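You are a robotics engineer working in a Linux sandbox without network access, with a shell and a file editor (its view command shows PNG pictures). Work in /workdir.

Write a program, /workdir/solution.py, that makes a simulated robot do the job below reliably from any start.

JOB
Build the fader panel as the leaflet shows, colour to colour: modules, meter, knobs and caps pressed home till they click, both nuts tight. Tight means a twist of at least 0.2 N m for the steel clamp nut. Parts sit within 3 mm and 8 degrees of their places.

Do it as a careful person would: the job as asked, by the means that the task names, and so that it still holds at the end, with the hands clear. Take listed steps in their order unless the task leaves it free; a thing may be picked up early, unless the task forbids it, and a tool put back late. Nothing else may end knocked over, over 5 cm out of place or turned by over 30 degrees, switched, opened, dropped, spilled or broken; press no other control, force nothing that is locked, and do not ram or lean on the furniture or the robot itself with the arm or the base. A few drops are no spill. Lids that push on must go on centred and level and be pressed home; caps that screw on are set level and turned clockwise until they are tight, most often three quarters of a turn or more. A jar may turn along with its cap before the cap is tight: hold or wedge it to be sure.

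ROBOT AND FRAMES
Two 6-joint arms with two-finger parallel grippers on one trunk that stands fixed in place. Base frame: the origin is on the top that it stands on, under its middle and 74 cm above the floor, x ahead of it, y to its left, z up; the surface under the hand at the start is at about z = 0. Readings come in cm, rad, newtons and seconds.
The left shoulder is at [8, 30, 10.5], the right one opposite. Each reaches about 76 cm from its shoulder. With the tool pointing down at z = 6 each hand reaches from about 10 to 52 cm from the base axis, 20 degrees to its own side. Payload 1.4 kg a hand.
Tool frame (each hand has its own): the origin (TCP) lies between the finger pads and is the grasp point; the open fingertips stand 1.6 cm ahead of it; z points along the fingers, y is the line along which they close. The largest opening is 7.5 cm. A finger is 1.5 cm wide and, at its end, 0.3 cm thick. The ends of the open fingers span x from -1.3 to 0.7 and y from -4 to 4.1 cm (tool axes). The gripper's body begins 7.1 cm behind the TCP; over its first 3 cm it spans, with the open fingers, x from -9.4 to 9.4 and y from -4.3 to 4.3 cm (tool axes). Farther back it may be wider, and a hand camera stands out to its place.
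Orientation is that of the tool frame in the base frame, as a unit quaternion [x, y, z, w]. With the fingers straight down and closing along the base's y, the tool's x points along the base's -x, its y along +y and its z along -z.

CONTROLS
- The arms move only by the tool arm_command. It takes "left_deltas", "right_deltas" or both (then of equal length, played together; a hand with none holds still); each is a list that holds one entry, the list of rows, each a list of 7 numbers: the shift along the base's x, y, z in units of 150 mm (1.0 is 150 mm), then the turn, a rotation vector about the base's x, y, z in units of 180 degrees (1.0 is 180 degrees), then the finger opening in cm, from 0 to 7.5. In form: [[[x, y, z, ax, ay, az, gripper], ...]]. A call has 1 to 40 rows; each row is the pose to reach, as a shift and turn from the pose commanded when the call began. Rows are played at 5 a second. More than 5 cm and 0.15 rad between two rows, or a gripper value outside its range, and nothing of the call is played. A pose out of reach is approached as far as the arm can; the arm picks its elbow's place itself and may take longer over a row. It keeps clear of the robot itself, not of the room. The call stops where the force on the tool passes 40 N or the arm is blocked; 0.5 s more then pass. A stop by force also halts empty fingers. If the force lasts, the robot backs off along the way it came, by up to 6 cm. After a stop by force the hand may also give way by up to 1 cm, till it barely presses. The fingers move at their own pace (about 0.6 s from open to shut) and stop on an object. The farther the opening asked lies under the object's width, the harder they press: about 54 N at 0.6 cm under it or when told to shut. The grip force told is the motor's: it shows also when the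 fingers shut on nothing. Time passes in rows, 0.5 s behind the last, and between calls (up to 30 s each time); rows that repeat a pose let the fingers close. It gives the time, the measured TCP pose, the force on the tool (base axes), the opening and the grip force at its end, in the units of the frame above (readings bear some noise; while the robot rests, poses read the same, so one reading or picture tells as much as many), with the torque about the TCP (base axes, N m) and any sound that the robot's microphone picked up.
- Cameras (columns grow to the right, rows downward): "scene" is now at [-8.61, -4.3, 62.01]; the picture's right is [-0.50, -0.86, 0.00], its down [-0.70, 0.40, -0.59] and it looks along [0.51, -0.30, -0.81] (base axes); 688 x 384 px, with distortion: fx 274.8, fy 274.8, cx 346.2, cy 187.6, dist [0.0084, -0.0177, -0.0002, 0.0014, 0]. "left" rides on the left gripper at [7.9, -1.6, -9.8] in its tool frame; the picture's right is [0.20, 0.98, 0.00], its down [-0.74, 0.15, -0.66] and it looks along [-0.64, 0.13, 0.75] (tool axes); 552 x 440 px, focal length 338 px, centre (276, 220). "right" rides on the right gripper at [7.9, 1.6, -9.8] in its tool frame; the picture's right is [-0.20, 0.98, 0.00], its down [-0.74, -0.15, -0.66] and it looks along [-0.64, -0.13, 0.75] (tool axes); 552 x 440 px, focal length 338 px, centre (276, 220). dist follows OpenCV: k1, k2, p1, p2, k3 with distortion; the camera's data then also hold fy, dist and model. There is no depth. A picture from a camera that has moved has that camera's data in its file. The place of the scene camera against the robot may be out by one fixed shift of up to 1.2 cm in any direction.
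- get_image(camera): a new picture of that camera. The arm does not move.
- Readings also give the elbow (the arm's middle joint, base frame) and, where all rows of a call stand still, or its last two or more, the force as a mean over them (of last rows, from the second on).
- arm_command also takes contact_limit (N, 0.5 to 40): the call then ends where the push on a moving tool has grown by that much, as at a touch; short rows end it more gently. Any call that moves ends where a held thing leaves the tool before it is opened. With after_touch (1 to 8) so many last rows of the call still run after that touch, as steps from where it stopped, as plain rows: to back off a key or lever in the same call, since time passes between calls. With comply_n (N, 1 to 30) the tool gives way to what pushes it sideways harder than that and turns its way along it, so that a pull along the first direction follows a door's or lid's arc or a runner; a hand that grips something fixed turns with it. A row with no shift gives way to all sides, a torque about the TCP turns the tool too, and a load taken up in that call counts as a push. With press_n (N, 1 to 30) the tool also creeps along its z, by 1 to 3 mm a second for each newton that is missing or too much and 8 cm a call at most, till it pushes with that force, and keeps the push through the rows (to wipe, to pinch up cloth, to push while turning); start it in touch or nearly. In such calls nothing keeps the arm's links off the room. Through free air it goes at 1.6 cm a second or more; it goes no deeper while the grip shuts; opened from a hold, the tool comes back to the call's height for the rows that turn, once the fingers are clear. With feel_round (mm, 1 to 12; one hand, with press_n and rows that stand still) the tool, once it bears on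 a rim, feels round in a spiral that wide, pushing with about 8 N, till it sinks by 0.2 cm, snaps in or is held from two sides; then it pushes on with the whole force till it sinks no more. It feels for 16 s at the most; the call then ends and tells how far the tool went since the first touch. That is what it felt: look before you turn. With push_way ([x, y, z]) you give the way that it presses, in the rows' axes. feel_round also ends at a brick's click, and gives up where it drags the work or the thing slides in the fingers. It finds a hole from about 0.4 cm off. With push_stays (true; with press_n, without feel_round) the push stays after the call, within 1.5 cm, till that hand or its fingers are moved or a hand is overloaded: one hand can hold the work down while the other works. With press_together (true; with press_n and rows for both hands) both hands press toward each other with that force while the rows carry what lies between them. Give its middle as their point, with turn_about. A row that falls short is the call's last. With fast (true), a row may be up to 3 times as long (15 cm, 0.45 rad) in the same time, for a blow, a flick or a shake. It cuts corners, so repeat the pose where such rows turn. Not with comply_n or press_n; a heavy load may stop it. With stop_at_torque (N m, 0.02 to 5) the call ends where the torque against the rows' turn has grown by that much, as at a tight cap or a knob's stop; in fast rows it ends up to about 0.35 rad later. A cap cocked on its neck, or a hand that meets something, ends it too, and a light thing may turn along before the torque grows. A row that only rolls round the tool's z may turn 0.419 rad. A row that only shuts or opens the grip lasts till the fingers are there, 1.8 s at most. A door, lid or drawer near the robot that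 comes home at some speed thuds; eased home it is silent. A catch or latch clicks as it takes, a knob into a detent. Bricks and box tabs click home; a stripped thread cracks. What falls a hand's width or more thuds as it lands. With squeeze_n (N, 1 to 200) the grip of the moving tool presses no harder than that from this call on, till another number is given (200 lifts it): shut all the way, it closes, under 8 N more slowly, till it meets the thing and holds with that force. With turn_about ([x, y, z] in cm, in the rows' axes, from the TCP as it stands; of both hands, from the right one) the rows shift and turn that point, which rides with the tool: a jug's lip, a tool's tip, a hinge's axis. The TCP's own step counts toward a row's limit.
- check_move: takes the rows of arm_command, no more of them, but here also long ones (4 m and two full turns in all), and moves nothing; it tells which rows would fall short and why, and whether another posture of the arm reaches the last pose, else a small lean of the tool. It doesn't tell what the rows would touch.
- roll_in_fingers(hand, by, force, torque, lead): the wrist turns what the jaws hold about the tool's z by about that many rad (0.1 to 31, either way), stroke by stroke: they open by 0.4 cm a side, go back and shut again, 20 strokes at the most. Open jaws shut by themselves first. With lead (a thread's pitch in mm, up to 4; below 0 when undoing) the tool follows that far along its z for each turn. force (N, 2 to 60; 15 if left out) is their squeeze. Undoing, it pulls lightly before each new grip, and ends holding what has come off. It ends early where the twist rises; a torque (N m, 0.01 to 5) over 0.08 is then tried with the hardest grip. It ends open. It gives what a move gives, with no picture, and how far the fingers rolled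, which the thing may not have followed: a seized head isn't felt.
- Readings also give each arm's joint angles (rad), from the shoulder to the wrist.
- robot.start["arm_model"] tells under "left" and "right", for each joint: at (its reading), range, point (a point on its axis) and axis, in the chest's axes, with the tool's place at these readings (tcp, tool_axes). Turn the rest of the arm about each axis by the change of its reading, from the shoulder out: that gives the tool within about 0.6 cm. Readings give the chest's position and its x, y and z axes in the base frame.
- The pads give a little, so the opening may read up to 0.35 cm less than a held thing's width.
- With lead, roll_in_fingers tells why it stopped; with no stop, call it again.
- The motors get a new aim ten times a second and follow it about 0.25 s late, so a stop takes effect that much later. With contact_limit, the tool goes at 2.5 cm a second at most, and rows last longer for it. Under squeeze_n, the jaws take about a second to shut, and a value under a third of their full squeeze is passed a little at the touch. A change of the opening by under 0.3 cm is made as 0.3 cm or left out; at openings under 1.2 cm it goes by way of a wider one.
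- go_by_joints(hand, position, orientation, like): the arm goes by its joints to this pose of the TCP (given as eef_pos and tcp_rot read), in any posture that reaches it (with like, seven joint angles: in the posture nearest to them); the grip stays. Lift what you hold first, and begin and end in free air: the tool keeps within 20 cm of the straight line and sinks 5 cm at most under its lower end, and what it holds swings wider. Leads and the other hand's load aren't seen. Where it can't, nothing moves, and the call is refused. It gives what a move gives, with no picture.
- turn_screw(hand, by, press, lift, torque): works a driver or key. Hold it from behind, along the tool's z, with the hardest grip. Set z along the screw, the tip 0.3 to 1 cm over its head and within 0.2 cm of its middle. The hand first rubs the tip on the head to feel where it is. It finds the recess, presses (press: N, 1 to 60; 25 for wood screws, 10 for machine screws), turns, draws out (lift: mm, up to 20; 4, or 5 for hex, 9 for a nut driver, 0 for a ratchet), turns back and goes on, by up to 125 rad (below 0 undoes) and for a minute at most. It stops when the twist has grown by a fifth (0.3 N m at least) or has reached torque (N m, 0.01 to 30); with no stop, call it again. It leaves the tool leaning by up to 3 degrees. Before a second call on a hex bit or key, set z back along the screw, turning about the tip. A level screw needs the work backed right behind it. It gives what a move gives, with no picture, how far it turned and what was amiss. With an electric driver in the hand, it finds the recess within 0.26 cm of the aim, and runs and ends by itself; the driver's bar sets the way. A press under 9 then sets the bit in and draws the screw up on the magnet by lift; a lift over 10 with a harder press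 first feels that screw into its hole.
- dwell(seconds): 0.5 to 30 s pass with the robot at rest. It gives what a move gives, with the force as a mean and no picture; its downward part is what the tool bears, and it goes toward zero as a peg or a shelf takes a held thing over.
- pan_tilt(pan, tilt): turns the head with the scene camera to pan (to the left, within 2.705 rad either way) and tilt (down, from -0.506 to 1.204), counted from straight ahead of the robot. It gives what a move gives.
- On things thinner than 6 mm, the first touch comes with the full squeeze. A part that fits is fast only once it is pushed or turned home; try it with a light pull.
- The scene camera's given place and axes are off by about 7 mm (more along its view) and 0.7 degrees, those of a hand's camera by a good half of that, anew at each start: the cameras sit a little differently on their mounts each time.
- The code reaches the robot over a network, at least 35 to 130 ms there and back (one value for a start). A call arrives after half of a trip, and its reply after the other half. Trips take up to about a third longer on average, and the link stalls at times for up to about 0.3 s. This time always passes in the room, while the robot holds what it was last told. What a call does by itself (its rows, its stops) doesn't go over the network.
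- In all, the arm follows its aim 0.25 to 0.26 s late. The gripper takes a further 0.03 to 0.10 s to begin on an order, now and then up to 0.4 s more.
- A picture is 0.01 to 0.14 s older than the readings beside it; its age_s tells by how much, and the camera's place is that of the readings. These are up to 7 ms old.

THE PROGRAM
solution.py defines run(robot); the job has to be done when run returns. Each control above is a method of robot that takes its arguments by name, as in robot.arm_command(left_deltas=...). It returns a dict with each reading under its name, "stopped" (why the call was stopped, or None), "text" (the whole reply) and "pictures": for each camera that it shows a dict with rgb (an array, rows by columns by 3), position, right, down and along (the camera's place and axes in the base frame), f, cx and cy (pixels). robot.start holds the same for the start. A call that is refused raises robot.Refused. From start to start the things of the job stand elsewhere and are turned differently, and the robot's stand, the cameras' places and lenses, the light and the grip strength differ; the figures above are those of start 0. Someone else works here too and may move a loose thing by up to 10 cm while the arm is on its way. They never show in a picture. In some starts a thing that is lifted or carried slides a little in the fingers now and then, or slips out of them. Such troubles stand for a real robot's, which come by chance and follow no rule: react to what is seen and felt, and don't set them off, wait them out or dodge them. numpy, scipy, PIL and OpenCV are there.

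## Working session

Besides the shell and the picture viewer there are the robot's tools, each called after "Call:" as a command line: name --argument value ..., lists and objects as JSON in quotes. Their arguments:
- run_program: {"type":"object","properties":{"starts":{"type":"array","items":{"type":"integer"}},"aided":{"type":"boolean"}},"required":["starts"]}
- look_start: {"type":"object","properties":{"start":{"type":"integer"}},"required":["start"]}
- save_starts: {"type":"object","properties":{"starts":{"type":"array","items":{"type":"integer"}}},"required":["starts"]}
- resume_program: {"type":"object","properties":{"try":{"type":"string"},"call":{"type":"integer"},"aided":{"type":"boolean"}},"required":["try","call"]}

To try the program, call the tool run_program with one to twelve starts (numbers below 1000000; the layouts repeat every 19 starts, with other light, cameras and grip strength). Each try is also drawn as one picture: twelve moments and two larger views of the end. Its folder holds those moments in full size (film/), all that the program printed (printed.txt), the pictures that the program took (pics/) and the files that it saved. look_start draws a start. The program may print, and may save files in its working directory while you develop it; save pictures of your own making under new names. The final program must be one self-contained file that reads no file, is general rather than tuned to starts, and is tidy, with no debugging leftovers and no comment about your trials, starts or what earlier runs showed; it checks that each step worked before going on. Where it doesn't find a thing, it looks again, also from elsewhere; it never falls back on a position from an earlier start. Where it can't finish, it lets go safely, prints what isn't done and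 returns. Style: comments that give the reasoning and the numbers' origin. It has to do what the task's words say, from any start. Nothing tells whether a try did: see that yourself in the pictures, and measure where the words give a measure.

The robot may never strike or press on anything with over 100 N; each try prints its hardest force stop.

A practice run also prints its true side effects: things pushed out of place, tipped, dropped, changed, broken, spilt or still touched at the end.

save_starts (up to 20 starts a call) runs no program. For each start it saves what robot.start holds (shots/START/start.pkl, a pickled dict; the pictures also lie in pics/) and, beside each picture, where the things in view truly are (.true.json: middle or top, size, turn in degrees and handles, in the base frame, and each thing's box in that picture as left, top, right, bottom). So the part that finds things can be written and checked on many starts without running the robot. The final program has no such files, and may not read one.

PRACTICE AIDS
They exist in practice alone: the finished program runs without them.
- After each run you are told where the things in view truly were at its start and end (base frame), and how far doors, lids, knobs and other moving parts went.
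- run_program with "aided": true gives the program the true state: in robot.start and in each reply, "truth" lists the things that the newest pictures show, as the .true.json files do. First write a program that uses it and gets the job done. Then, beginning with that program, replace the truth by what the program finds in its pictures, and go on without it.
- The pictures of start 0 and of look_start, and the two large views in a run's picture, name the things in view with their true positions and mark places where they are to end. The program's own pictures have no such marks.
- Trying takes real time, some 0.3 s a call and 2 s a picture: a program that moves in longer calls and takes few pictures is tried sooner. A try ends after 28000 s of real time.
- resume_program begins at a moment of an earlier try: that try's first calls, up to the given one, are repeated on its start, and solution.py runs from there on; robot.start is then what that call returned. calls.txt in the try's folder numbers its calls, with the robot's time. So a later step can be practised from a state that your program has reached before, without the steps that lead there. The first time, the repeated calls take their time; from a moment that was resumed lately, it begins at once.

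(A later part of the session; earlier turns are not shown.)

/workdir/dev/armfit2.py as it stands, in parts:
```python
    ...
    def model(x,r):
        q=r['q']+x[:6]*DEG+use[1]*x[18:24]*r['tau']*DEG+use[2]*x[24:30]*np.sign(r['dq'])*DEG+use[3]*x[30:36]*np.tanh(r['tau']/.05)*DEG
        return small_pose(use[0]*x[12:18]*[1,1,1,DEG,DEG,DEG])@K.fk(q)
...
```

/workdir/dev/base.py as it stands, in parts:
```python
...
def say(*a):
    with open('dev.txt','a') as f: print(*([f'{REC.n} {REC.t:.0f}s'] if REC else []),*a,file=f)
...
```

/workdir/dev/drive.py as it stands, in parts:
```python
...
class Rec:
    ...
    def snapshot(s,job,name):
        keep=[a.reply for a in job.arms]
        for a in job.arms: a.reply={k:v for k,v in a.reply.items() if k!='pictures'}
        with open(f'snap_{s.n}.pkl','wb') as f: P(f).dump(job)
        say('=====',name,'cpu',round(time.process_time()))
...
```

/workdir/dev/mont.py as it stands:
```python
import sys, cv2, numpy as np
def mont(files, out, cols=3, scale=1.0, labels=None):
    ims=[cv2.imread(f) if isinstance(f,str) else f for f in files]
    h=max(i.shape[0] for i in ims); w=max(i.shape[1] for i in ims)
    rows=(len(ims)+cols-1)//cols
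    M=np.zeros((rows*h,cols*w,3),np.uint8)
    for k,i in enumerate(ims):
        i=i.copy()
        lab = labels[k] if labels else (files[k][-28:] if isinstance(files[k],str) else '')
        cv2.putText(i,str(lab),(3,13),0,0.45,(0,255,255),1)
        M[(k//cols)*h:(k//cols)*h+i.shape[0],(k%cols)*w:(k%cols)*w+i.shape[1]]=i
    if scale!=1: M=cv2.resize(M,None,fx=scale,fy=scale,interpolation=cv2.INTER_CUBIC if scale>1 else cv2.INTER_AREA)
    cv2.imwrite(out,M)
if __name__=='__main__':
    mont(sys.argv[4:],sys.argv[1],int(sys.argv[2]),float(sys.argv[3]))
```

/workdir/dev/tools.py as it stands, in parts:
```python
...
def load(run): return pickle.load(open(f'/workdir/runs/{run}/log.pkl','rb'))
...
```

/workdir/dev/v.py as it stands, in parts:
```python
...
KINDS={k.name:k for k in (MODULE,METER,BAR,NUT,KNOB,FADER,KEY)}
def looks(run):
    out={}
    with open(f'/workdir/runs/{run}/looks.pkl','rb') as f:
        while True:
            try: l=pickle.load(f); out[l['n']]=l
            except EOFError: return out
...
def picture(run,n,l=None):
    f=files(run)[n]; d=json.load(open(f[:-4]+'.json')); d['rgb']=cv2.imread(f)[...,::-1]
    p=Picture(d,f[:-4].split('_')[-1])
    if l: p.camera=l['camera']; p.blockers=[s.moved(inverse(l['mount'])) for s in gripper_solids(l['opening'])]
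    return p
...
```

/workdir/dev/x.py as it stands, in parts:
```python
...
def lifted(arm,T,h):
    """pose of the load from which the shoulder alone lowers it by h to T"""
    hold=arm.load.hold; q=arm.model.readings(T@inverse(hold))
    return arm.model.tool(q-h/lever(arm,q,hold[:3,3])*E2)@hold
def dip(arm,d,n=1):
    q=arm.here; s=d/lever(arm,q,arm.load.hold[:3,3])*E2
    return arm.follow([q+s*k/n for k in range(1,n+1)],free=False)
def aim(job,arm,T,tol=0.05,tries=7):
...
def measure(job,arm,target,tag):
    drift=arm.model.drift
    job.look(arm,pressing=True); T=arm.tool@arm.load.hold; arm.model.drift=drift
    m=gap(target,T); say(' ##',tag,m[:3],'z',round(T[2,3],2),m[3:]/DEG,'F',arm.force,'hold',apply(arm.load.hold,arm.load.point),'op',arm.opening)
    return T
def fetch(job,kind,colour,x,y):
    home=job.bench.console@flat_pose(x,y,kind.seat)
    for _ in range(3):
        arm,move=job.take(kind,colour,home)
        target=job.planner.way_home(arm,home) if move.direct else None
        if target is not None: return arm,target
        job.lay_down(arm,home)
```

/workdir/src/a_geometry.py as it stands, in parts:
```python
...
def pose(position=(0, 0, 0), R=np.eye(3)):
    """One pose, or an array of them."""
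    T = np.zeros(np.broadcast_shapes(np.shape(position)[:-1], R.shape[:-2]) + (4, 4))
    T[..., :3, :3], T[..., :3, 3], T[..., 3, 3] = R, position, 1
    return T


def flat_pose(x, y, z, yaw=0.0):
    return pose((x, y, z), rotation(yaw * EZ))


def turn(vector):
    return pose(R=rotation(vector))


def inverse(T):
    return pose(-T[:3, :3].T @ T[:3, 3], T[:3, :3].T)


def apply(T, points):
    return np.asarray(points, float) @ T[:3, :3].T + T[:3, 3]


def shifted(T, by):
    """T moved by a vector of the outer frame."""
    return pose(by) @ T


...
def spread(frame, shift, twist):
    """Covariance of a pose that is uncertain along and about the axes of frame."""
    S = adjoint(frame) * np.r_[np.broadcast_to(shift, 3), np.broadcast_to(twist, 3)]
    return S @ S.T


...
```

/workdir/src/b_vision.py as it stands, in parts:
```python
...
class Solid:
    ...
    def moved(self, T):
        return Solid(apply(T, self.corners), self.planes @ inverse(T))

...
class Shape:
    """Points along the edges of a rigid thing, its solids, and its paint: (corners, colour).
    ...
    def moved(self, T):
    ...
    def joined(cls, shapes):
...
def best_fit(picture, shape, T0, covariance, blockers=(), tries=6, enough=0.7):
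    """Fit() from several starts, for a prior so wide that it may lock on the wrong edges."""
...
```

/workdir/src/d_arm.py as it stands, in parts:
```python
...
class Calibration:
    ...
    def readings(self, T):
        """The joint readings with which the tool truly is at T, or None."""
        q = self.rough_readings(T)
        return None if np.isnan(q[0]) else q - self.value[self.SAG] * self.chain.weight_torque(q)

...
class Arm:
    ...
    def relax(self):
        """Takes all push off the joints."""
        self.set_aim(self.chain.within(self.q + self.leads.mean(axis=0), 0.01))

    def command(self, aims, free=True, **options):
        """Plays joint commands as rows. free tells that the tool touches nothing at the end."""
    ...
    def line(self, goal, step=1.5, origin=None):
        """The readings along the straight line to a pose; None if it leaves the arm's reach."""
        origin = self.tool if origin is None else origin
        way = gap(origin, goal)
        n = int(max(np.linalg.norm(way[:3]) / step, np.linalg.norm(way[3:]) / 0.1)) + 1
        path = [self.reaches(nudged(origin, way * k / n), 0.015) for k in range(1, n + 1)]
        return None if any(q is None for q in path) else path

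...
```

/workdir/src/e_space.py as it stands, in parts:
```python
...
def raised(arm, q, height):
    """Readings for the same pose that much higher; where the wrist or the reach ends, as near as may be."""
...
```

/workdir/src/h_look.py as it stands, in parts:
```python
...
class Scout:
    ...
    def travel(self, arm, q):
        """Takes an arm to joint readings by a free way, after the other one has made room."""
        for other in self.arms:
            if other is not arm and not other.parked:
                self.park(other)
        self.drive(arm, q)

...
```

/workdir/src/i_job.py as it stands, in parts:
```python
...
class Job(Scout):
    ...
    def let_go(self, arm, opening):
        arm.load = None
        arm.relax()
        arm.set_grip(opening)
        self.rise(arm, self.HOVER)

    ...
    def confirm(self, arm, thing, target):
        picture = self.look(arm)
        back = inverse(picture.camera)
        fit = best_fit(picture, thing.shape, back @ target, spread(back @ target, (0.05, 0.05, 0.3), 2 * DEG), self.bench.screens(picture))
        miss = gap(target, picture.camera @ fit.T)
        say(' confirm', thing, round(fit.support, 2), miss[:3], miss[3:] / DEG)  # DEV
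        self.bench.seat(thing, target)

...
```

View /workdir/view/a.png

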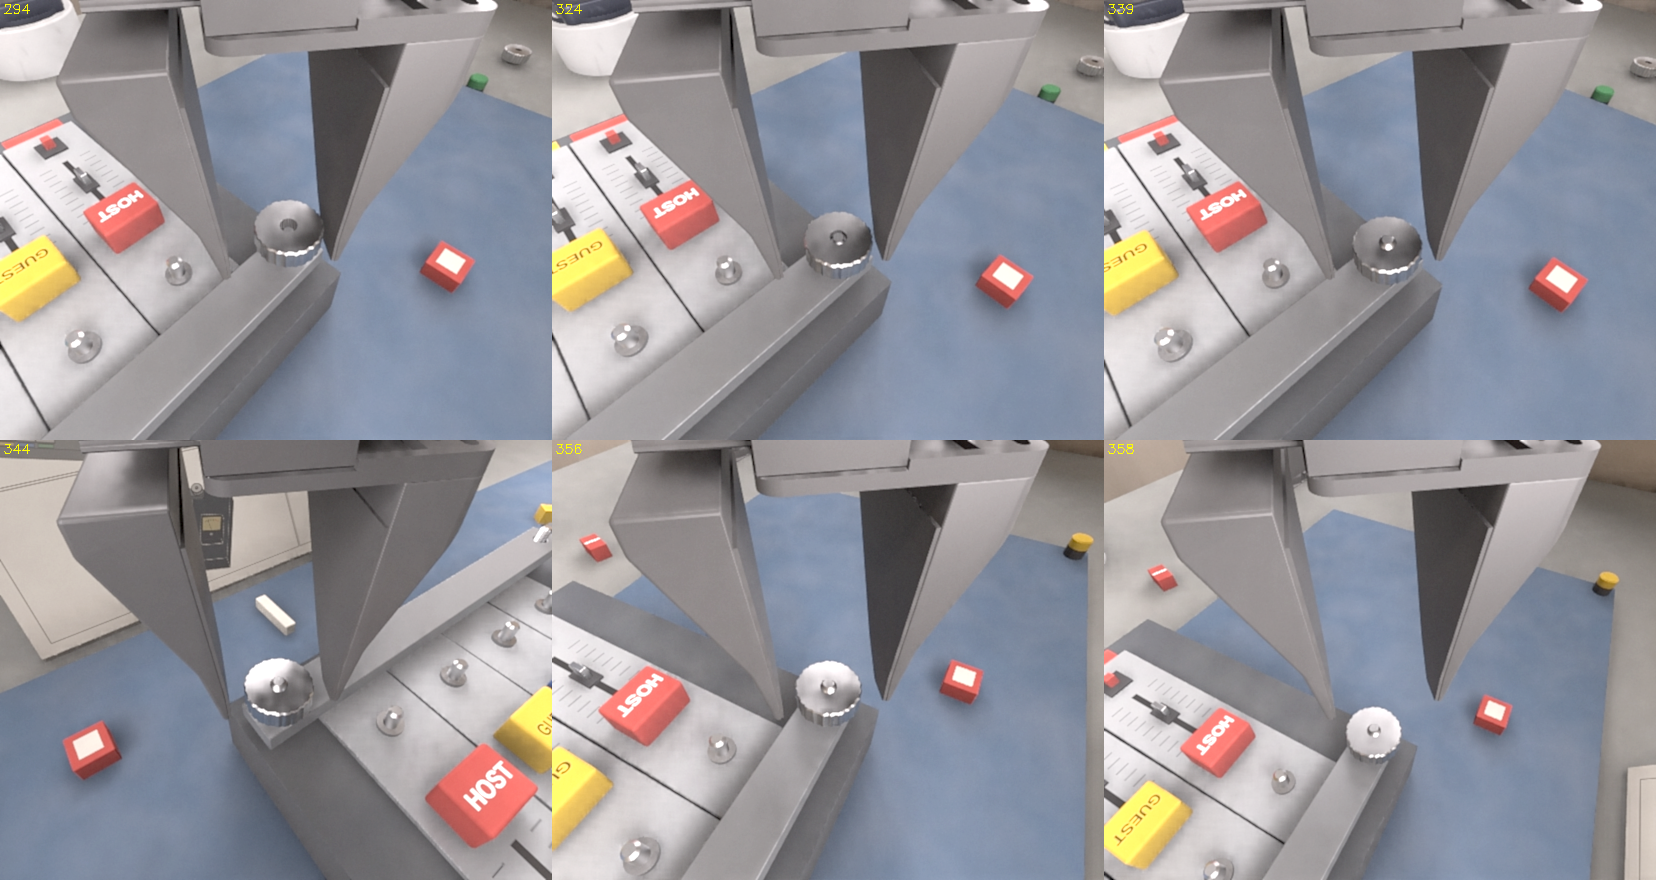

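```bash
cd /workdir; ls runs/021_start6/film; python3 -c "
import cv2,glob
f=sorted(glob.glob('runs/021_start6/film/*'));print(cv2.imread(f[-1]).shape)"
```

```text
00_268s.png
01_283s.png
02_299s.png
03_316s.png
04_336s.png
05_361s.png
06_361s.png
07_380s.png
08_408s.png
09_429s.png
10_455s.png
11_469s.png
(400, 640, 3)
```

View /workdir/runs/021_start6/film.png

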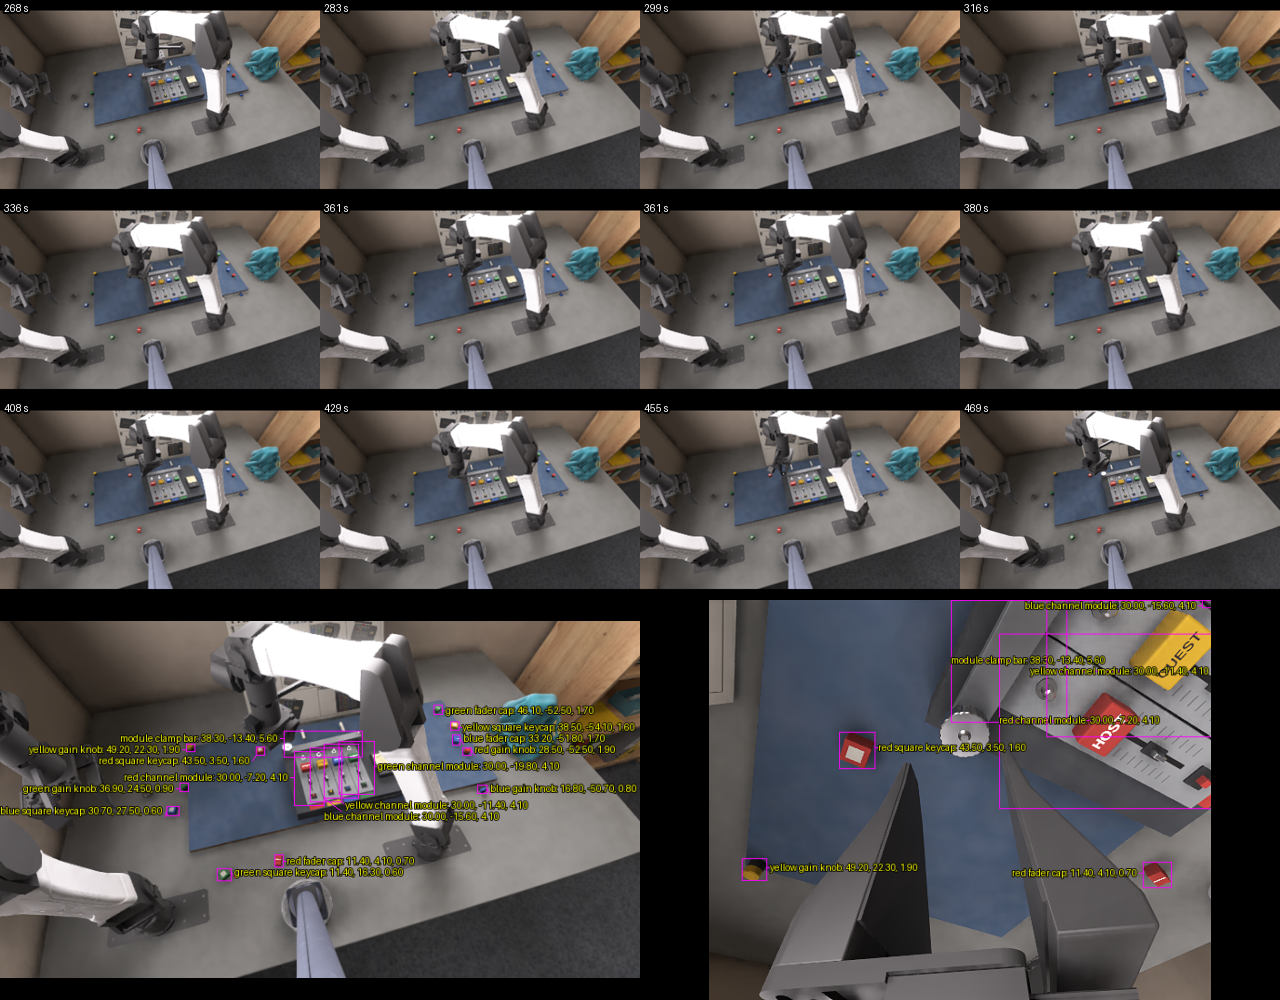

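```bash
cd /workdir; cat > dev/t_bar.py <<'E'
from v import *
np.set_printoptions(precision=2,suppress=True,linewidth=200)
run=sys.argv[1]; L=looks(run)
for n,l in L.items():
    p=picture(run,n,l); C=l['console']
    built=Shape.joined([CONSOLE]+[KINDS[k].shapes[c].moved(inverse(C)@T) for k,c,T,s,d in l['things'] if s and k!='clamp bar'])
    back=inverse(p.camera)
    barT=[T for k,c,T,s,d in l['things'] if k=='clamp bar'][0]
    scr=[s.moved(back@barT) for s in BAR.shapes[None].solids]
    f=Fit(p,built,back@C,spread(back@pose(apply(C,(8,9,5))),.15,.5*DEG),scr); p.camera=C@inverse(f.T); back=inverse(p.camera)
    g=best_fit(p,BAR.shapes[None],back@barT,spread(back@pose(apply(C,(8.3,8.3,4.7))),(.03,.03,.05),np.array([3,.5,.2])*DEG))
    T=C@flat_pose(STUD_X,STUD_Y,NUT.seat+.3)
    h=best_fit(p,NUT.shapes[None],back@T,spread(back@T,(.03,.03,.3),.5*DEG))
    print(n,round(f.support,2),f.count,'bar',round(g.support,2),g.count,gap(barT,p.camera@g.T)[:3],gap(barT,p.camera@g.T)[3:]/DEG,'nut',round(h.support,2),gap(T,p.camera@h.T)[:3]+(0,0,.3))
E
cd dev; python3 t_bar.py 021_start6; cd ..; python3 dev/v.py 021_start6 344 0 2.5 1
```

```text
294 0.72 297 bar 0.5 72 [ 0.02  0.01 -0.16] [ 1.42  0.3  -0.05] nut 0.74 [0.02 0.02 0.61]
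299 0.68 253 bar 0.47 75 [ 0.    0.01 -0.1 ] [ 0.68  0.14 -0.04] nut 0.78 [0.01 0.   0.52]
304 0.73 284 bar 0.48 74 [-0.01 -0.   -0.12] [ 0.78  0.06 -0.03] nut 0.83 [0.02 0.   0.47]
309 0.71 251 bar 0.46 74 [-0.01  0.02 -0.09] [ 0.82  0.03 -0.03] nut 0.82 [0.01 0.02 0.4 ]
314 0.69 246 bar 0.49 72 [-0.01 -0.01 -0.12] [ 0.9  -0.05 -0.01] nut 0.81 [0.03 0.02 0.39]
319 0.69 244 bar 0.43 73 [-0.   -0.02 -0.12] [ 1.14 -0.06 -0.05] nut 0.81 [0.03 0.04 0.32]
324 0.71 261 bar 0.48 73 [-0.01 -0.   -0.1 ] [ 0.86  0.   -0.02] nut 0.81 [0.04 0.01 0.27]
329 0.71 273 bar 0.45 71 [-0.02  0.   -0.13] [ 0.96 -0.1  -0.02] nut 0.75 [0.03 0.02 0.21]
334 0.69 288 bar 0.48 71 [-0.02 -0.   -0.14] [ 1.24 -0.02 -0.04] nut 0.82 [0.03 0.02 0.17]
339 0.72 279 bar 0.42 71 [-0.01 -0.   -0.11] [ 1.17 -0.02 -0.06] nut 0.79 [0.03 0.02 0.08]
344 0.68 283 bar 0.53 140 [-0.03  0.04  0.37] [-2.43 -0.18  0.21] nut 0.78 [-0.03  0.03  0.03]
346 0.78 249 bar 0.42 66 [-0.03 -0.02  0.17] [-1.2   0.18  0.03] nut 0.76 [0.02 0.01 0.08]
356 0.72 226 bar 0.44 60 [-0.01 -0.01  0.3 ] [-1.99  0.09  0.03] nut 0.76 [0.05 0.01 0.15]
358 0.8 290 bar 0.32 46 [-0.03  0.    0.26] [-1.62 -0.08 -0.03] nut 0.8 [0.02 0.01 0.09]
```

View /workdir/view/a.png

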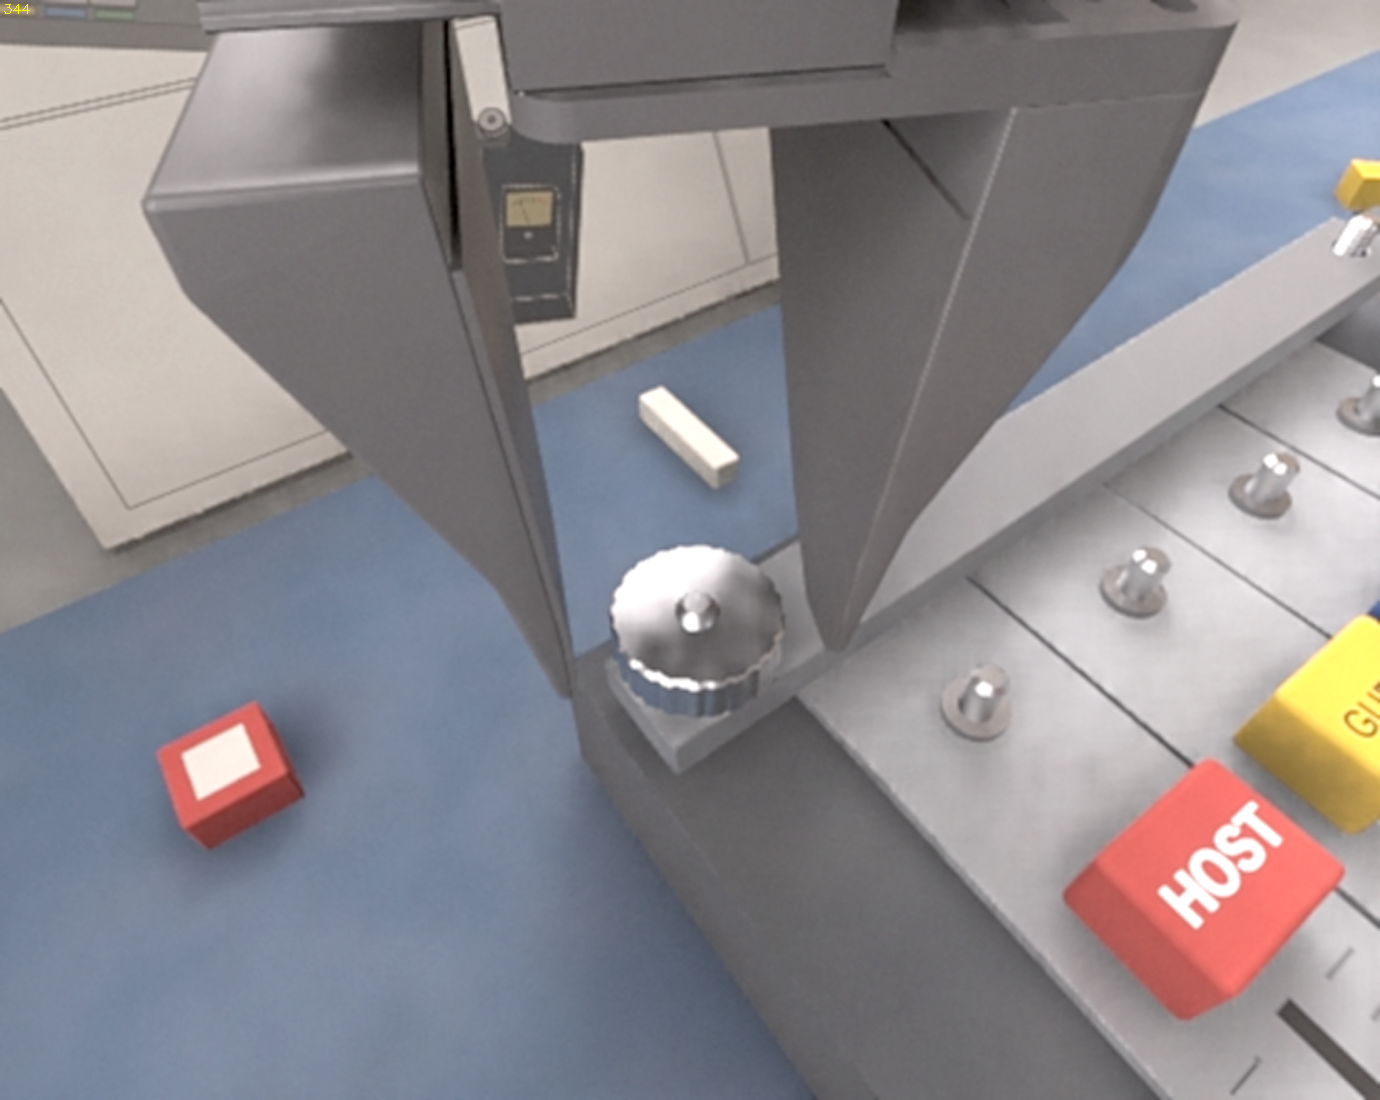

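```bash
cd /workdir
cat > dev/t_moves.py <<'E'
import pickle,sys,numpy as np
np.set_printoptions(precision=1,suppress=True,linewidth=220)
for run in sys.argv[1:]:
    f=open(f'/workdir/runs/{run}/moves.pkl','rb')
    while True:
        try: m=pickle.load(f)
        except EOFError: break
        if not m['known']: continue
        da=(m['aims'][-1]-m['aim0'])*1e3; dq=(m['q1']-m['q0'])*1e3; lead=(m['aims'][-1]-m['q1'])*1e3
        if np.abs(da).max()<.1: continue
        print(m['n'],int(m['free']),len(m['aims']),' | '.join(f'{a:6.0f}{q:6.0f}{l:4.0f}' for a,q,l in zip(da,dq,lead)))
    print(m['leads']*1e3)
E
python3 dev/t_moves.py 019_start6 020_start6 | head -70
```

```text
252 1 6   -864  -880  14 |    240   213   6 |   -152  -202  28 |    -61    -7 -36 |   -118  -110  -8 |   -605  -604  -3
254 1 4     23    30   7 |      5     0  12 |    111   132   7 |   -117  -136 -17 |     22     5   9 |     38    21  15
255 1 1     -7    -2   2 |    -20    -2  -7 |    -10     0  -3 |     -7   -16  -8 |     -8    -2   3 |    -13     0   1
256 1 1     -2     0  -0 |     -2     0  -9 |      0     0  -3 |     37    23   7 |     -2     0   1 |      0     0   1
257 1 1      0     0  -0 |      0     0  -9 |      0     0  -3 |    -34   -14 -13 |      0     0   1 |      0     0   1
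259 1 4      0     0  -0 |    -36   -16 -28 |   -108   -94 -17 |    136   117  11 |      0     0   1 |      0     0   1
261 1 7   1022  1030  -8 |    -14    -8 -34 |   -125  -153  11 |     89   125 -24 |     17     9   9 |    499   487  13
263 1 1    -21   -26  -3 |    -10   -13 -31 |     54    55  11 |    -57   -61 -21 |      4     2  11 |      3     4  12
264 1 1      4     1   0 |     20    -1  -9 |    -13     0  -3 |     17    -8   5 |    -35   -11 -13 |    -59   -27 -19
265 1 1      1     0   1 |     -1     0 -10 |      0     0  -3 |     -8    -2  -1 |     13    -3   3 |     77    35  23
266 1 1      0     0   1 |      0     0 -10 |      0     0  -3 |     22    10  11 |     -3     0  -0 |    -58   -15 -20
267 1 1      0    -1   2 |      0     0 -10 |      0     0  -3 |    -14     4  -8 |      0     0  -0 |     -6   -14 -12
269 1 1     -1     1   0 |      0     0 -10 |      0     0  -3 |      4     0  -4 |    -14    -5 -10 |     46    19  15
271 1 1      1     0   1 |      0     0 -10 |      0     0  -3 |      0     0  -4 |     -5    -9  -6 |    -50   -19 -16
272 1 1      0     2  -1 |      0     0 -10 |      0     0  -3 |      0     0  -4 |     25    10   9 |     16    -4   4
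273 1 1      2     0   1 |      0     0 -10 |      0     0  -3 |      0     0  -4 |     -8     0   1 |     26    14  17
274 1 1      0    -2   3 |    -22     0 -32 |      0     0  -3 |      0     2  -6 |      0     0   1 |    -16     4  -4
276 1 1     -2    -1   2 |     22    -6  -5 |      0     0  -3 |      2    -2  -2 |    -16    -5 -11 |    -31   -23 -11
277 1 1     -1     0   1 |     22     2  15 |      0     0  -3 |     -2     2  -6 |     -2    -3  -9 |     42    12  19
278 1 1      0     0   1 |      2     0  17 |      0     0  -3 |      2    -2  -2 |      9     0   0 |      1     5  15
279 1 1      0     0   1 |      2     2  17 |      0     0  -3 |     -2     2  -6 |      0     1  -1 |    -14     0   2
281 1 1      0     1   0 |      2     0  20 |      0     0  -3 |      2    -2  -2 |     17     6  10 |    -32   -15 -16
282 1 1      1     0   1 |      2     7  14 |      0    -1  -2 |     -2     2  -6 |    -10    -2   2 |     -2    -9  -8
283 1 1      0     2  -1 |    -47    -2 -31 |     -1    -2  -1 |      2     0  -4 |     -2     0   0 |     44    21  14
284 1 1      2     2  -1 |     24     0  -6 |     -2     0  -3 |      0     0  -4 |      0     0   0 |      6    14   7
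286 1 1      2     0   1 |    -26     0 -32 |      0     0  -3 |      0     0  -4 |      0     0   0 |    -43   -16 -21
287 1 1      0     0   1 |     -2    -7 -27 |      0     0  -3 |      0     0  -4 |      0     0   0 |     -4   -14 -11
288 1 1      0    -2   3 |     49     2  20 |      0     0  -3 |      0     0  -4 |      0     0   0 |     37    11  15
289 1 1     -2     0   1 |      2     2  20 |      0     0  -3 |      0     0  -4 |      0     0   0 |      2     3  14
291 0 1      0    -2   3 |     11    14  18 |      0    -2  -1 |      0     0  -4 |      0    -2   2 |    -14    -2   2
293 0 1     -2     0   1 |     14    17  15 |     -2     0  -3 |      0    -2  -2 |     -2    -3   3 |     -2     0   0
295 0 1      0     0   1 |     17     2  30 |      0     0  -3 |     -2     0  -4 |     -3     0   0 |      0     2  -2
[[ -5.3 -28.7 -16.4 -18.5  -9.4 -13.2]
 [  8.   19.4  10.7  11.2   9.6  13.9]]
252 1 6   -864  -880  14 |    240   213   6 |   -152  -202  28 |    -61    -7 -36 |   -118  -110  -8 |   -605  -604  -3
254 1 4     23    30   7 |      5     0  12 |    111   124  15 |   -117  -131 -22 |     22     7   7 |     38    23  13
255 1 1     -7    -2   2 |    -20     0  -9 |      6     7  14 |     -8   -17 -13 |     -7    -2   2 |    -12    -2   3
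257 1 4     -2     0  -0 |    -38   -19 -25 |   -122   -82 -28 |    140   108  24 |     -2     0   0 |     -2     0   1
259 1 7   1025  1033  -8 |    -26   -25 -27 |   -100  -139  11 |     67   113 -21 |     23    16   8 |    501   496   5
261 1 1    -20   -22  -6 |    -13    -5 -35 |     60    48  23 |    -65   -63 -24 |      9     3  13 |    -28    -7 -15
262 1 1      6     1  -1 |     24     0 -10 |    -25    -1  -1 |     23    -5   4 |      0     2  11 |     50    17  18
263 1 1      1     0   0 |      0     0 -10 |     -1     0  -2 |     27    23   8 |    -10    -2   3 |    -18     6  -6
264 1 1      0     2  -2 |      0     0 -10 |      0     0  -2 |    -44   -30  -6 |     -2     0   1 |    -26   -16 -16
265 1 1      2     0   0 |      0     0 -10 |      0     0  -2 |     40    18  16 |      0     0   1 |     15    -2   1
267 1 1      0    -2   2 |      0     0 -10 |      0     0  -2 |    -17     1  -2 |    -25   -15  -9 |     37    19  19
268 1 1     -2     0   0 |      0     0 -10 |      0     0  -2 |      1     0  -1 |     10     0   1 |     -0    11   8
269 1 1      0     0   0 |      0     0 -10 |      0     0  -2 |      0     2  -3 |      0     0   1 |    -40   -12 -20
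270 1 1      0    -1   1 |      0     0 -10 |      0     0  -2 |      2     2  -3 |      0     0   1 |    -12   -20 -12
272 0 1     -1     0   0 |     35     9  16 |      0     0  -2 |      2    -2   1 |      0     0   1 |     11    -1  -0
274 0 1      0     0   0 |      7     7  16 |      0     0  -2 |     -2     2  -3 |      0     0   1 |     -1     0  -1
276 0 1      0     0   0 |      7     2  21 |      0     0  -2 |      2    -2   1 |      0     0   1 |      0     0  -1
278 0 5    -20   -14  -5 |     16    24  13 |    -45   -23 -24 |    -60   -43 -16 |     64    41  24 |    498   460  37
280 0 5    -32   -28  -9 |     24    23  14 |    -22   -37  -9 |    -14    -2 -28 |     30    42  12 |    467   468  36
282 0 5    -29   -30  -8 |    -43    -4 -25 |     39     6  24 |     43     5  11 |     47    48  11 |    469   470  35
284 0 5    -25   -26  -7 |    -17   -12 -30 |     30    21  33 |     18    26   3 |     38    36  13 |    474   473  36
286 0 5    -20   -21  -6 |    -37   -44 -23 |     63    69  27 |     17    11   8 |     12    16   9 |    482   480  37
288 0 5     -7    -9  -4 |    -47   -47 -23 |     68    77  19 |     23    17  14 |    -35   -18  -8 |    495   499  34
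290 0 1      7     5  -2 |    -14    -1 -36 |    -40    -2 -20 |    -17     0  -3 |    -15    -1 -23 |    -40    12 -18
296 1 4      0     1  -1 |     27     2  15 |   -145  -133 -14 |    138   121  17 |      2     0   1 |      0     0  -1
[[ -7.  -30.6 -20.1 -17.1  -8.4 -14.5]
 [  8.   10.4  16.4  15.9  11.   12. ]]
```

```bash
cd /workdir; cat > dev/x4.py <<'E'
from x import *
def experiment(job):
    for a in job.arms: del a.model.sightings[12:]
    for kind,colour,off in ((KEY,'red',(.15,0)),(KNOB,'red',(0,.15)),(FADER,'red',(-.15,0)),(KEY,'yellow',(0,-.15)),(FADER,'blue',(0,.15)),(KNOB,'blue',(.2,.1))):
      try:
        job.robot.snapshot(job,f'{colour} {kind.name}')
        arm,target=fetch(job,kind,colour,POST_X[kind.name],BAY_Y[colour]); load=arm.load
        at=shifted(target,(kind.brim-target[2,3])*EZ)
        job.travel(arm, raised(arm, arm.model.readings(at @ inverse(load.hold)), 0.8))
        aim(job,arm,lifted(arm,shifted(at,np.r_[off,0]),0.25),0.08,3)
        dip(arm,0.6,2); T=measure(job,arm,target,'dipped')
        job.robot.snapshot(job,'touch')
        r=arm.command([arm.aim]*3,free=False,press_n=18,feel_round=3,push_way=[0,0,-1])
        T=measure(job,arm,target,'felt')
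        arm.relax()
        job.let_go(arm, load.width + RELEASE)
        job.confirm(arm, load.thing, target)
      except Trouble as t: say('TROUBLE',t)
E
echo "015_start6 252 x4" > dev/resume.txt
```

```text
(no output)
```

Call:
resume_program --try "015_start6" --call 252

```text
start 6: the program ran to its end; ended at 555 s after 208 calls; force stops 0; side effects: none; picture: runs/022_start6/film.png
truly, at the start (base frame, cm): module clamp bar middle [46.5, -13.5, 2.3], turned -90.0 degrees; red channel module middle [29.5, -36.5, 3.1], turned -90.0 degrees; red fader cap middle [11.4, 4.1, 0.7], turned -107.0 degrees; red square keycap middle [43.5, 3.5, 1.6], turned -90.0 degrees; yellow channel module middle [29.5, -44.5, 3.1], turned -90.0 degrees; yellow gain knob middle [49.2, 22.3, 1.9], turned -147.0 degrees; yellow fader cap middle [42.5, -39.1, 1.7], turned -45.0 degrees; blue channel module middle [29.5, 11.5, 3.1], turned -90.0 degrees; blue gain knob middle [16.8, -50.7, 0.8], turned 92.0 degrees; blue square keycap middle [30.7, 27.5, 0.6], turned 167.0 degrees; green channel module middle [29.5, 3.5, 3.1], turned -90.0 degrees; green gain knob middle [36.9, 24.5, 0.9], turned 93.0 degrees; green fader cap middle [46.1, -52.5, 1.7], turned 33.0 degrees; green square keycap middle [11.4, 16.3, 0.6], turned 30.0 degrees; needle meter middle [45.7, -30.5, 2.8], turned -90.0 degrees; steel clamp nut middle [37.5, 33.8, 0.7], turned 110.0 degrees
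truly, at the end (base frame, cm): module clamp bar middle [38.3, -13.4, 5.2], turned 90.0 degrees; red channel module middle [30.0, -7.2, 4.1], turned -90.0 degrees; red gain knob middle [35.2, -5.7, 5.5], turned -3.0 degrees; red fader cap middle [27.4, -7.2, 5.6], turned -90.0 degrees; red square keycap middle [23.3, -7.9, 5.7], turned 180.0 degrees; yellow channel module middle [30.0, -11.4, 4.1], turned -90.0 degrees; yellow gain knob middle [49.2, 22.3, 1.9], turned -147.0 degrees; yellow fader cap middle [42.5, -39.1, 1.7], turned -45.0 degrees; yellow square keycap middle [23.2, -14.2, 5.4], turned 89.0 degrees; blue channel module middle [30.0, -15.6, 4.1], turned -90.0 degrees; blue gain knob middle [34.3, -13.3, 5.5], turned -28.0 degrees; blue fader cap middle [27.4, -15.6, 5.6], turned -89.0 degrees; blue square keycap middle [30.7, 27.5, 0.6], turned 167.0 degrees; green channel module middle [30.0, -19.8, 4.1], turned -90.0 degrees; green gain knob middle [36.9, 24.5, 0.9], turned 93.0 degrees; green fader cap middle [46.1, -52.5, 1.7], turned 33.0 degrees
```

```bash
cd /workdir; cut -c1-260 runs/022_start6/dev.txt | grep -v "   look "
```

```text
252 0s ===== red keycap cpu 0
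252 0s  plan red keycap [44.    2.66  1.52] 0 0.05 True ('left', True, 0.5, 6, 3.5)
255 277s  plan red keycap [44.06  2.22  1.57] 0 0.05 True ('left', True, 0.4, 6, 3.5)
259 280s  at pick [-0.02 -0.11 -0.03] [ 2.7 -2.   1.6]
260 281s  gripped 1.84 1.9
264 287s   aim [-0.75  0.29 -0.02] [ 4.37  1.07 -1.3 ]
270 291s   aim [-0.02 -0.13 -0.1 ] [-2.37  1.05 -0.91]
275 294s   aim [ 0.04  0.09 -0.07] [-0.33  0.68  0.06]
280 298s  ## dipped [ 0.2  -0.11  0.69] z 5.63 [-2.18  0.59  0.73] F [-1.5  3.2  3. ] hold [ 0.19 -0.06  1.32] op 1.84
280 298s ===== touch cpu 1
281 315s    ! arm_command None ['the left tool went since the first touch: [-0.02, 0.0, 0.01]']
282 315s  ## felt [ 0.22 -0.19  0.68] z 5.62 [-4.05 -0.48  0.56] F [0.12 0.27 9.02] hold [ 0.17 -0.06  1.35] op 1.84
287 320s  confirm red keycap 0.27 [0.02 0.01 0.16] [-0.51  0.51  0.54]
287 320s ===== red knob cpu 2
287 320s  plan red knob [ 29.51 -53.54   1.91] 0 0.11 True ('right', True, 0.0, 0, 3.2)
290 326s  plan red knob [ 29.47 -53.65   1.91] 0 0.05 True ('right', True, 0.0, 0, 3.2)
292 328s  at pick [-0.03 -0.07  0.03] [ 0.2 -1.3 -0.2]
293 329s  gripped 1.45 1.6
297 334s   aim [-0.62  0.2   0.69] [0.04 1.37 0.31]
303 338s   aim [ 0.18 -0.1  -0.18] [-0.54  0.07  1.07]
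308 342s   aim [-0.18 -0.09 -0.11] [-0.26  1.09  0.55]
314 346s  ## dipped [0.01 0.16 0.95] z 5.93 [0.32 0.48 0.2 ] F [-1.4  0.3  1.5] hold [ 0.21 -0.03  0.84] op 1.45
314 346s ===== touch cpu 3
315 364s    ! arm_command None ['the right tool went since the first touch: [0.0, 0.02, 0.0]']
316 364s  ## felt [-0.01  0.22  0.85] z 5.83 [0.8  0.68 0.15] F [-0.22 -2.27  8.99] hold [ 0.22 -0.02  0.82] op 1.45
321 368s  confirm red knob 0.13 [ 0.    0.   -0.13] [0.04 0.24 0.01]
321 368s ===== red fader cap cpu 3
321 368s  plan red fader cap [11.81  3.04  0.63] 0 0.03 True ('right', True, 0.6, 0, 4.0)
323 373s  plan red fader cap [11.9   3.31  0.67] 0 0.02 True ('right', True, 0.3, 0, 4.0)
326 376s  at pick [-0.03 -0.1   0.01] [-1.1 -1.8  0.7]
327 376s  gripped 2.35 2.4
331 381s   aim [ 0.32 -0.47  0.43] [-0.35  0.12  0.09]
335 384s   aim [-0.03  0.08 -0.08] [-0.27  0.48 -0.59]
338 385s   aim [-0.03 -0.04 -0.05] [-0.38  0.68  0.48]
340 386s  ## dipped [-0.2  -0.03  0.62] z 5.54 [-0.39  0.58  0.11] F [-1.7 -0.4  3. ] hold [ 0.1  -0.02  0.88] op 2.35
340 386s ===== touch cpu 4
341 391s    ! arm_command stopped in row 3 (right hand): it sank and bears again, or is held from two sides; the commanded pose is now the measured one ['the right tool went since the first touch: [0.15, 0.1, -0.68]', 'heard: snap']
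342 391s  ## felt [-0.02  0.08 -0.09] z 4.83 [-0.19 -0.08  0.18] F [0.15 1.28 8.51] hold [ 0.09 -0.02  0.9 ] op 2.35
347 395s  confirm red fader cap 0.94 [-0.07  0.05  0.01] [0.53 0.05 0.11]
347 395s ===== yellow keycap cpu 4
347 395s  plan yellow keycap [ 39.45 -55.08   1.74] 1 0.07 True ('right', True, 0.2, 1, 3.5)
349 400s  plan yellow keycap [ 39.33 -55.16   1.62] 0 0.03 True ('right', True, 0.1, 0, 3.5)
352 403s  at pick [-0.02  0.09 -0.01] [-0.8  0.5  0. ]
353 404s  gripped 1.84 1.9
357 410s   aim [-0.17  0.05  0.3 ] [ 0.16  0.86 -0.11]
362 413s   aim [ 0.13  0.14 -0.01] [-0.46  0.39 -0.09]
364 414s   aim [-0.01  0.01  0.01] [-0.82  0.61 -0.63]
366 415s  ## dipped [-0.11 -0.22  0.58] z 5.52 [-0.85  0.65 -0.78] F [-0.8 -2.1  2.7] hold [ 0.09 -0.    1.25] op 1.84
366 415s ===== touch cpu 6
367 433s    ! arm_command None ['the right tool went since the first touch: [0.02, 0.05, 0.0]']
368 433s  ## felt [-0.05 -0.23  0.58] z 5.52 [-2.14 -0.01 -0.61] F [-0.26  0.02  9.2 ] hold [ 0.09 -0.    1.25] op 1.84
373 437s  confirm yellow keycap 0.13 [-0.   -0.04 -0.51] [ 0.93 -0.14  0.11]
373 437s ===== blue fader cap cpu 6
373 437s  plan blue fader cap [ 34.05 -52.87   1.57] 0 0.08 True ('right', True, 0.3, 0, 3.0)
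375 442s  plan blue fader cap [ 34.05 -52.87   1.57] 0 0.08 True ('right', True, 0.0, 0, 3.0)
377 445s  plan blue fader cap [ 34.02 -52.97   1.6 ] 0 0.09 True ('right', True, 0.0, 0, 3.0)
381 449s  at pick [-0.   -0.02  0.04] [-1.1  0.6 -0.3]
382 450s  gripped 1.33 1.4
386 455s   aim [-0.2  -0.34  0.59] [-0.99 -1.1  -0.25]
392 459s   aim [ 0.02  0.07 -0.12] [ 0.22  0.57 -0.27]
395 461s   aim [ 0.07 -0.    0.01] [ 0.29 -0.    0.77]
397 462s  ## dipped [-0.02  0.07  0.53] z 5.45 [0.03 0.72 0.95] F [-0.7 -1.4  1.4] hold [ 0.22 -0.02  1.14] op 1.33
397 462s ===== touch cpu 8
398 465s    ! arm_command stopped in row 3 (right hand): it sank and bears again, or is held from two sides; the commanded pose is now the measured one ['the right tool went since the first touch: [0.04, -0.05, -0.6]', 'heard: snap']
399 465s  ## felt [ 0.04 -0.02 -0.09] z 4.83 [-0.14  0.69  0.94] F [ 0.91 -0.29  7.93] hold [ 0.23 -0.02  1.12] op 1.33
404 469s  confirm blue fader cap 0.96 [ 0.01  0.   -0.02] [ 0.78 -0.47  0.52]
404 469s ===== blue knob cpu 8
404 469s  plan blue knob [ 16.78 -52.47   0.79] 90 0.23 False ('right', False, 6.4, 36, 3.2)
406 476s  plan blue knob [ 17.34 -51.61   0.87] 90 0.19 False ('right', False, 6.2, 36, 3.2)
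408 482s  plan blue knob [ 17.45 -52.06   0.93] 90 0.22 True ('right', False, 6.4, 36, 3.2)
410 488s  plan blue knob [ 17.28 -51.82   0.83] 90 0.18 True ('right', False, 6.2, 36, 3.2)
411 490s  at pick [-0.05 -0.   -0.03] [1.1 0.  1.9]
412 491s  gripped 1.47 1.6
420 504s  lay down at [ 22.86 -54.59   1.95] 16 2.4
425 508s  plan blue knob [ 23.15 -55.13   2.07] 0 0.2 True ('right', True, 0.1, 0, 3.2)
427 511s  plan blue knob [ 23.2  -55.41   1.74] 0 0.19 True ('right', True, 0.0, 0, 3.2)
431 515s  at pick [-0.03  0.04  0.02] [-1.2  1.6  0.8]
432 516s  gripped 1.45 1.6
436 521s   aim [-0.42  0.    0.47] [-0.05  0.86 -0.65]
442 525s   aim [0.19 0.09 0.05] [ 0.32 -0.65  0.21]
447 528s   aim [-0.07 -0.04 -0.08] [-0.16  0.43 -1.4 ]
453 533s  ## dipped [0.49 0.18 0.8 ] z 5.78 [ 0.23 -0.2  -0.7 ] F [-2.1 -0.5  2.4] hold [ 0.05 -0.02  0.74] op 1.45
453 533s ===== touch cpu 13
454 550s    ! arm_command None ['the right tool went since the first touch: [0.0, 0.03, 0.0]']
455 550s  ## felt [0.51 0.2  0.8 ] z 5.78 [-0.17 -0.8  -0.98] F [-0.66 -2.15  8.99] hold [ 0.05 -0.02  0.74] op 1.45
460 554s  confirm blue knob 0.17 [ 0.   -0.02  0.38] [0.9  0.4  0.03]
```

```bash
cd /workdir
cat > dev/t_moves.py <<'E'
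import pickle,sys,numpy as np,cv2
rows=[]
for run in sys.argv[1:]:
    f=open(f'/workdir/runs/{run}/moves.pkl','rb')
    while True:
        try: m=pickle.load(f)
        except EOFError: break
        if not m['known'] or len(m['aims'])>1 or not m['free']: continue
        for j in range(6):
            e=m['aims'][-1][j]-m['q0'][j]; mid=m['leads'][:,j].mean()
            if abs(e-mid)>.003: rows.append((j,e*1e3,(e-m['leads'][int(e>mid),j])*1e3,(m['q1']-m['q0'])[j]*1e3,m['hand']=='left'))
rows=np.array(rows); im=np.full((800,1500,3),255,np.uint8)
for j in range(6):
    ox,oy=250+500*(j%3),200+400*(j//3)
    for k in range(-40,41,10):
        cv2.line(im,(ox+6*k,oy-180),(ox+6*k,oy+180),(0,0,0) if k==0 else (220,220,220)); 
        if abs(k)<=30: cv2.line(im,(ox-240,oy-6*k),(ox+240,oy-6*k),(0,0,0) if k==0 else (220,220,220))
    for _,e,w,d,l in rows[rows[:,0]==j]:
        if abs(e)<41 and abs(d)<31: cv2.circle(im,(int(ox+6*e),int(oy-6*d)),3,(0,0,255) if l else (255,0,0),-1)
    r=rows[(rows[:,0]==j)&(np.abs(rows[:,2])<15)]
    print(j,len(r),'want',np.abs(r[:,2]).mean().round(1),'short by',((r[:,2]-r[:,3])*np.sign(r[:,2])).mean().round(1),'rms',np.sqrt(((r[:,2]-r[:,3])**2).mean()).round(1))
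cv2.imwrite('/workdir/view/a.png',im)
E
python3 dev/t_moves.py 019_start6 020_start6 022_start6
```

```text
0 4 want 10.3 short by 1.3 rms 2.2
1 33 want 5.6 short by 1.1 rms 3.6
2 12 want 6.6 short by -1.8 rms 6.8
3 34 want 9.9 short by -2.6 rms 5.6
4 24 want 7.1 short by 0.0 rms 3.7
5 53 want 8.4 short by -0.4 rms 4.1
```

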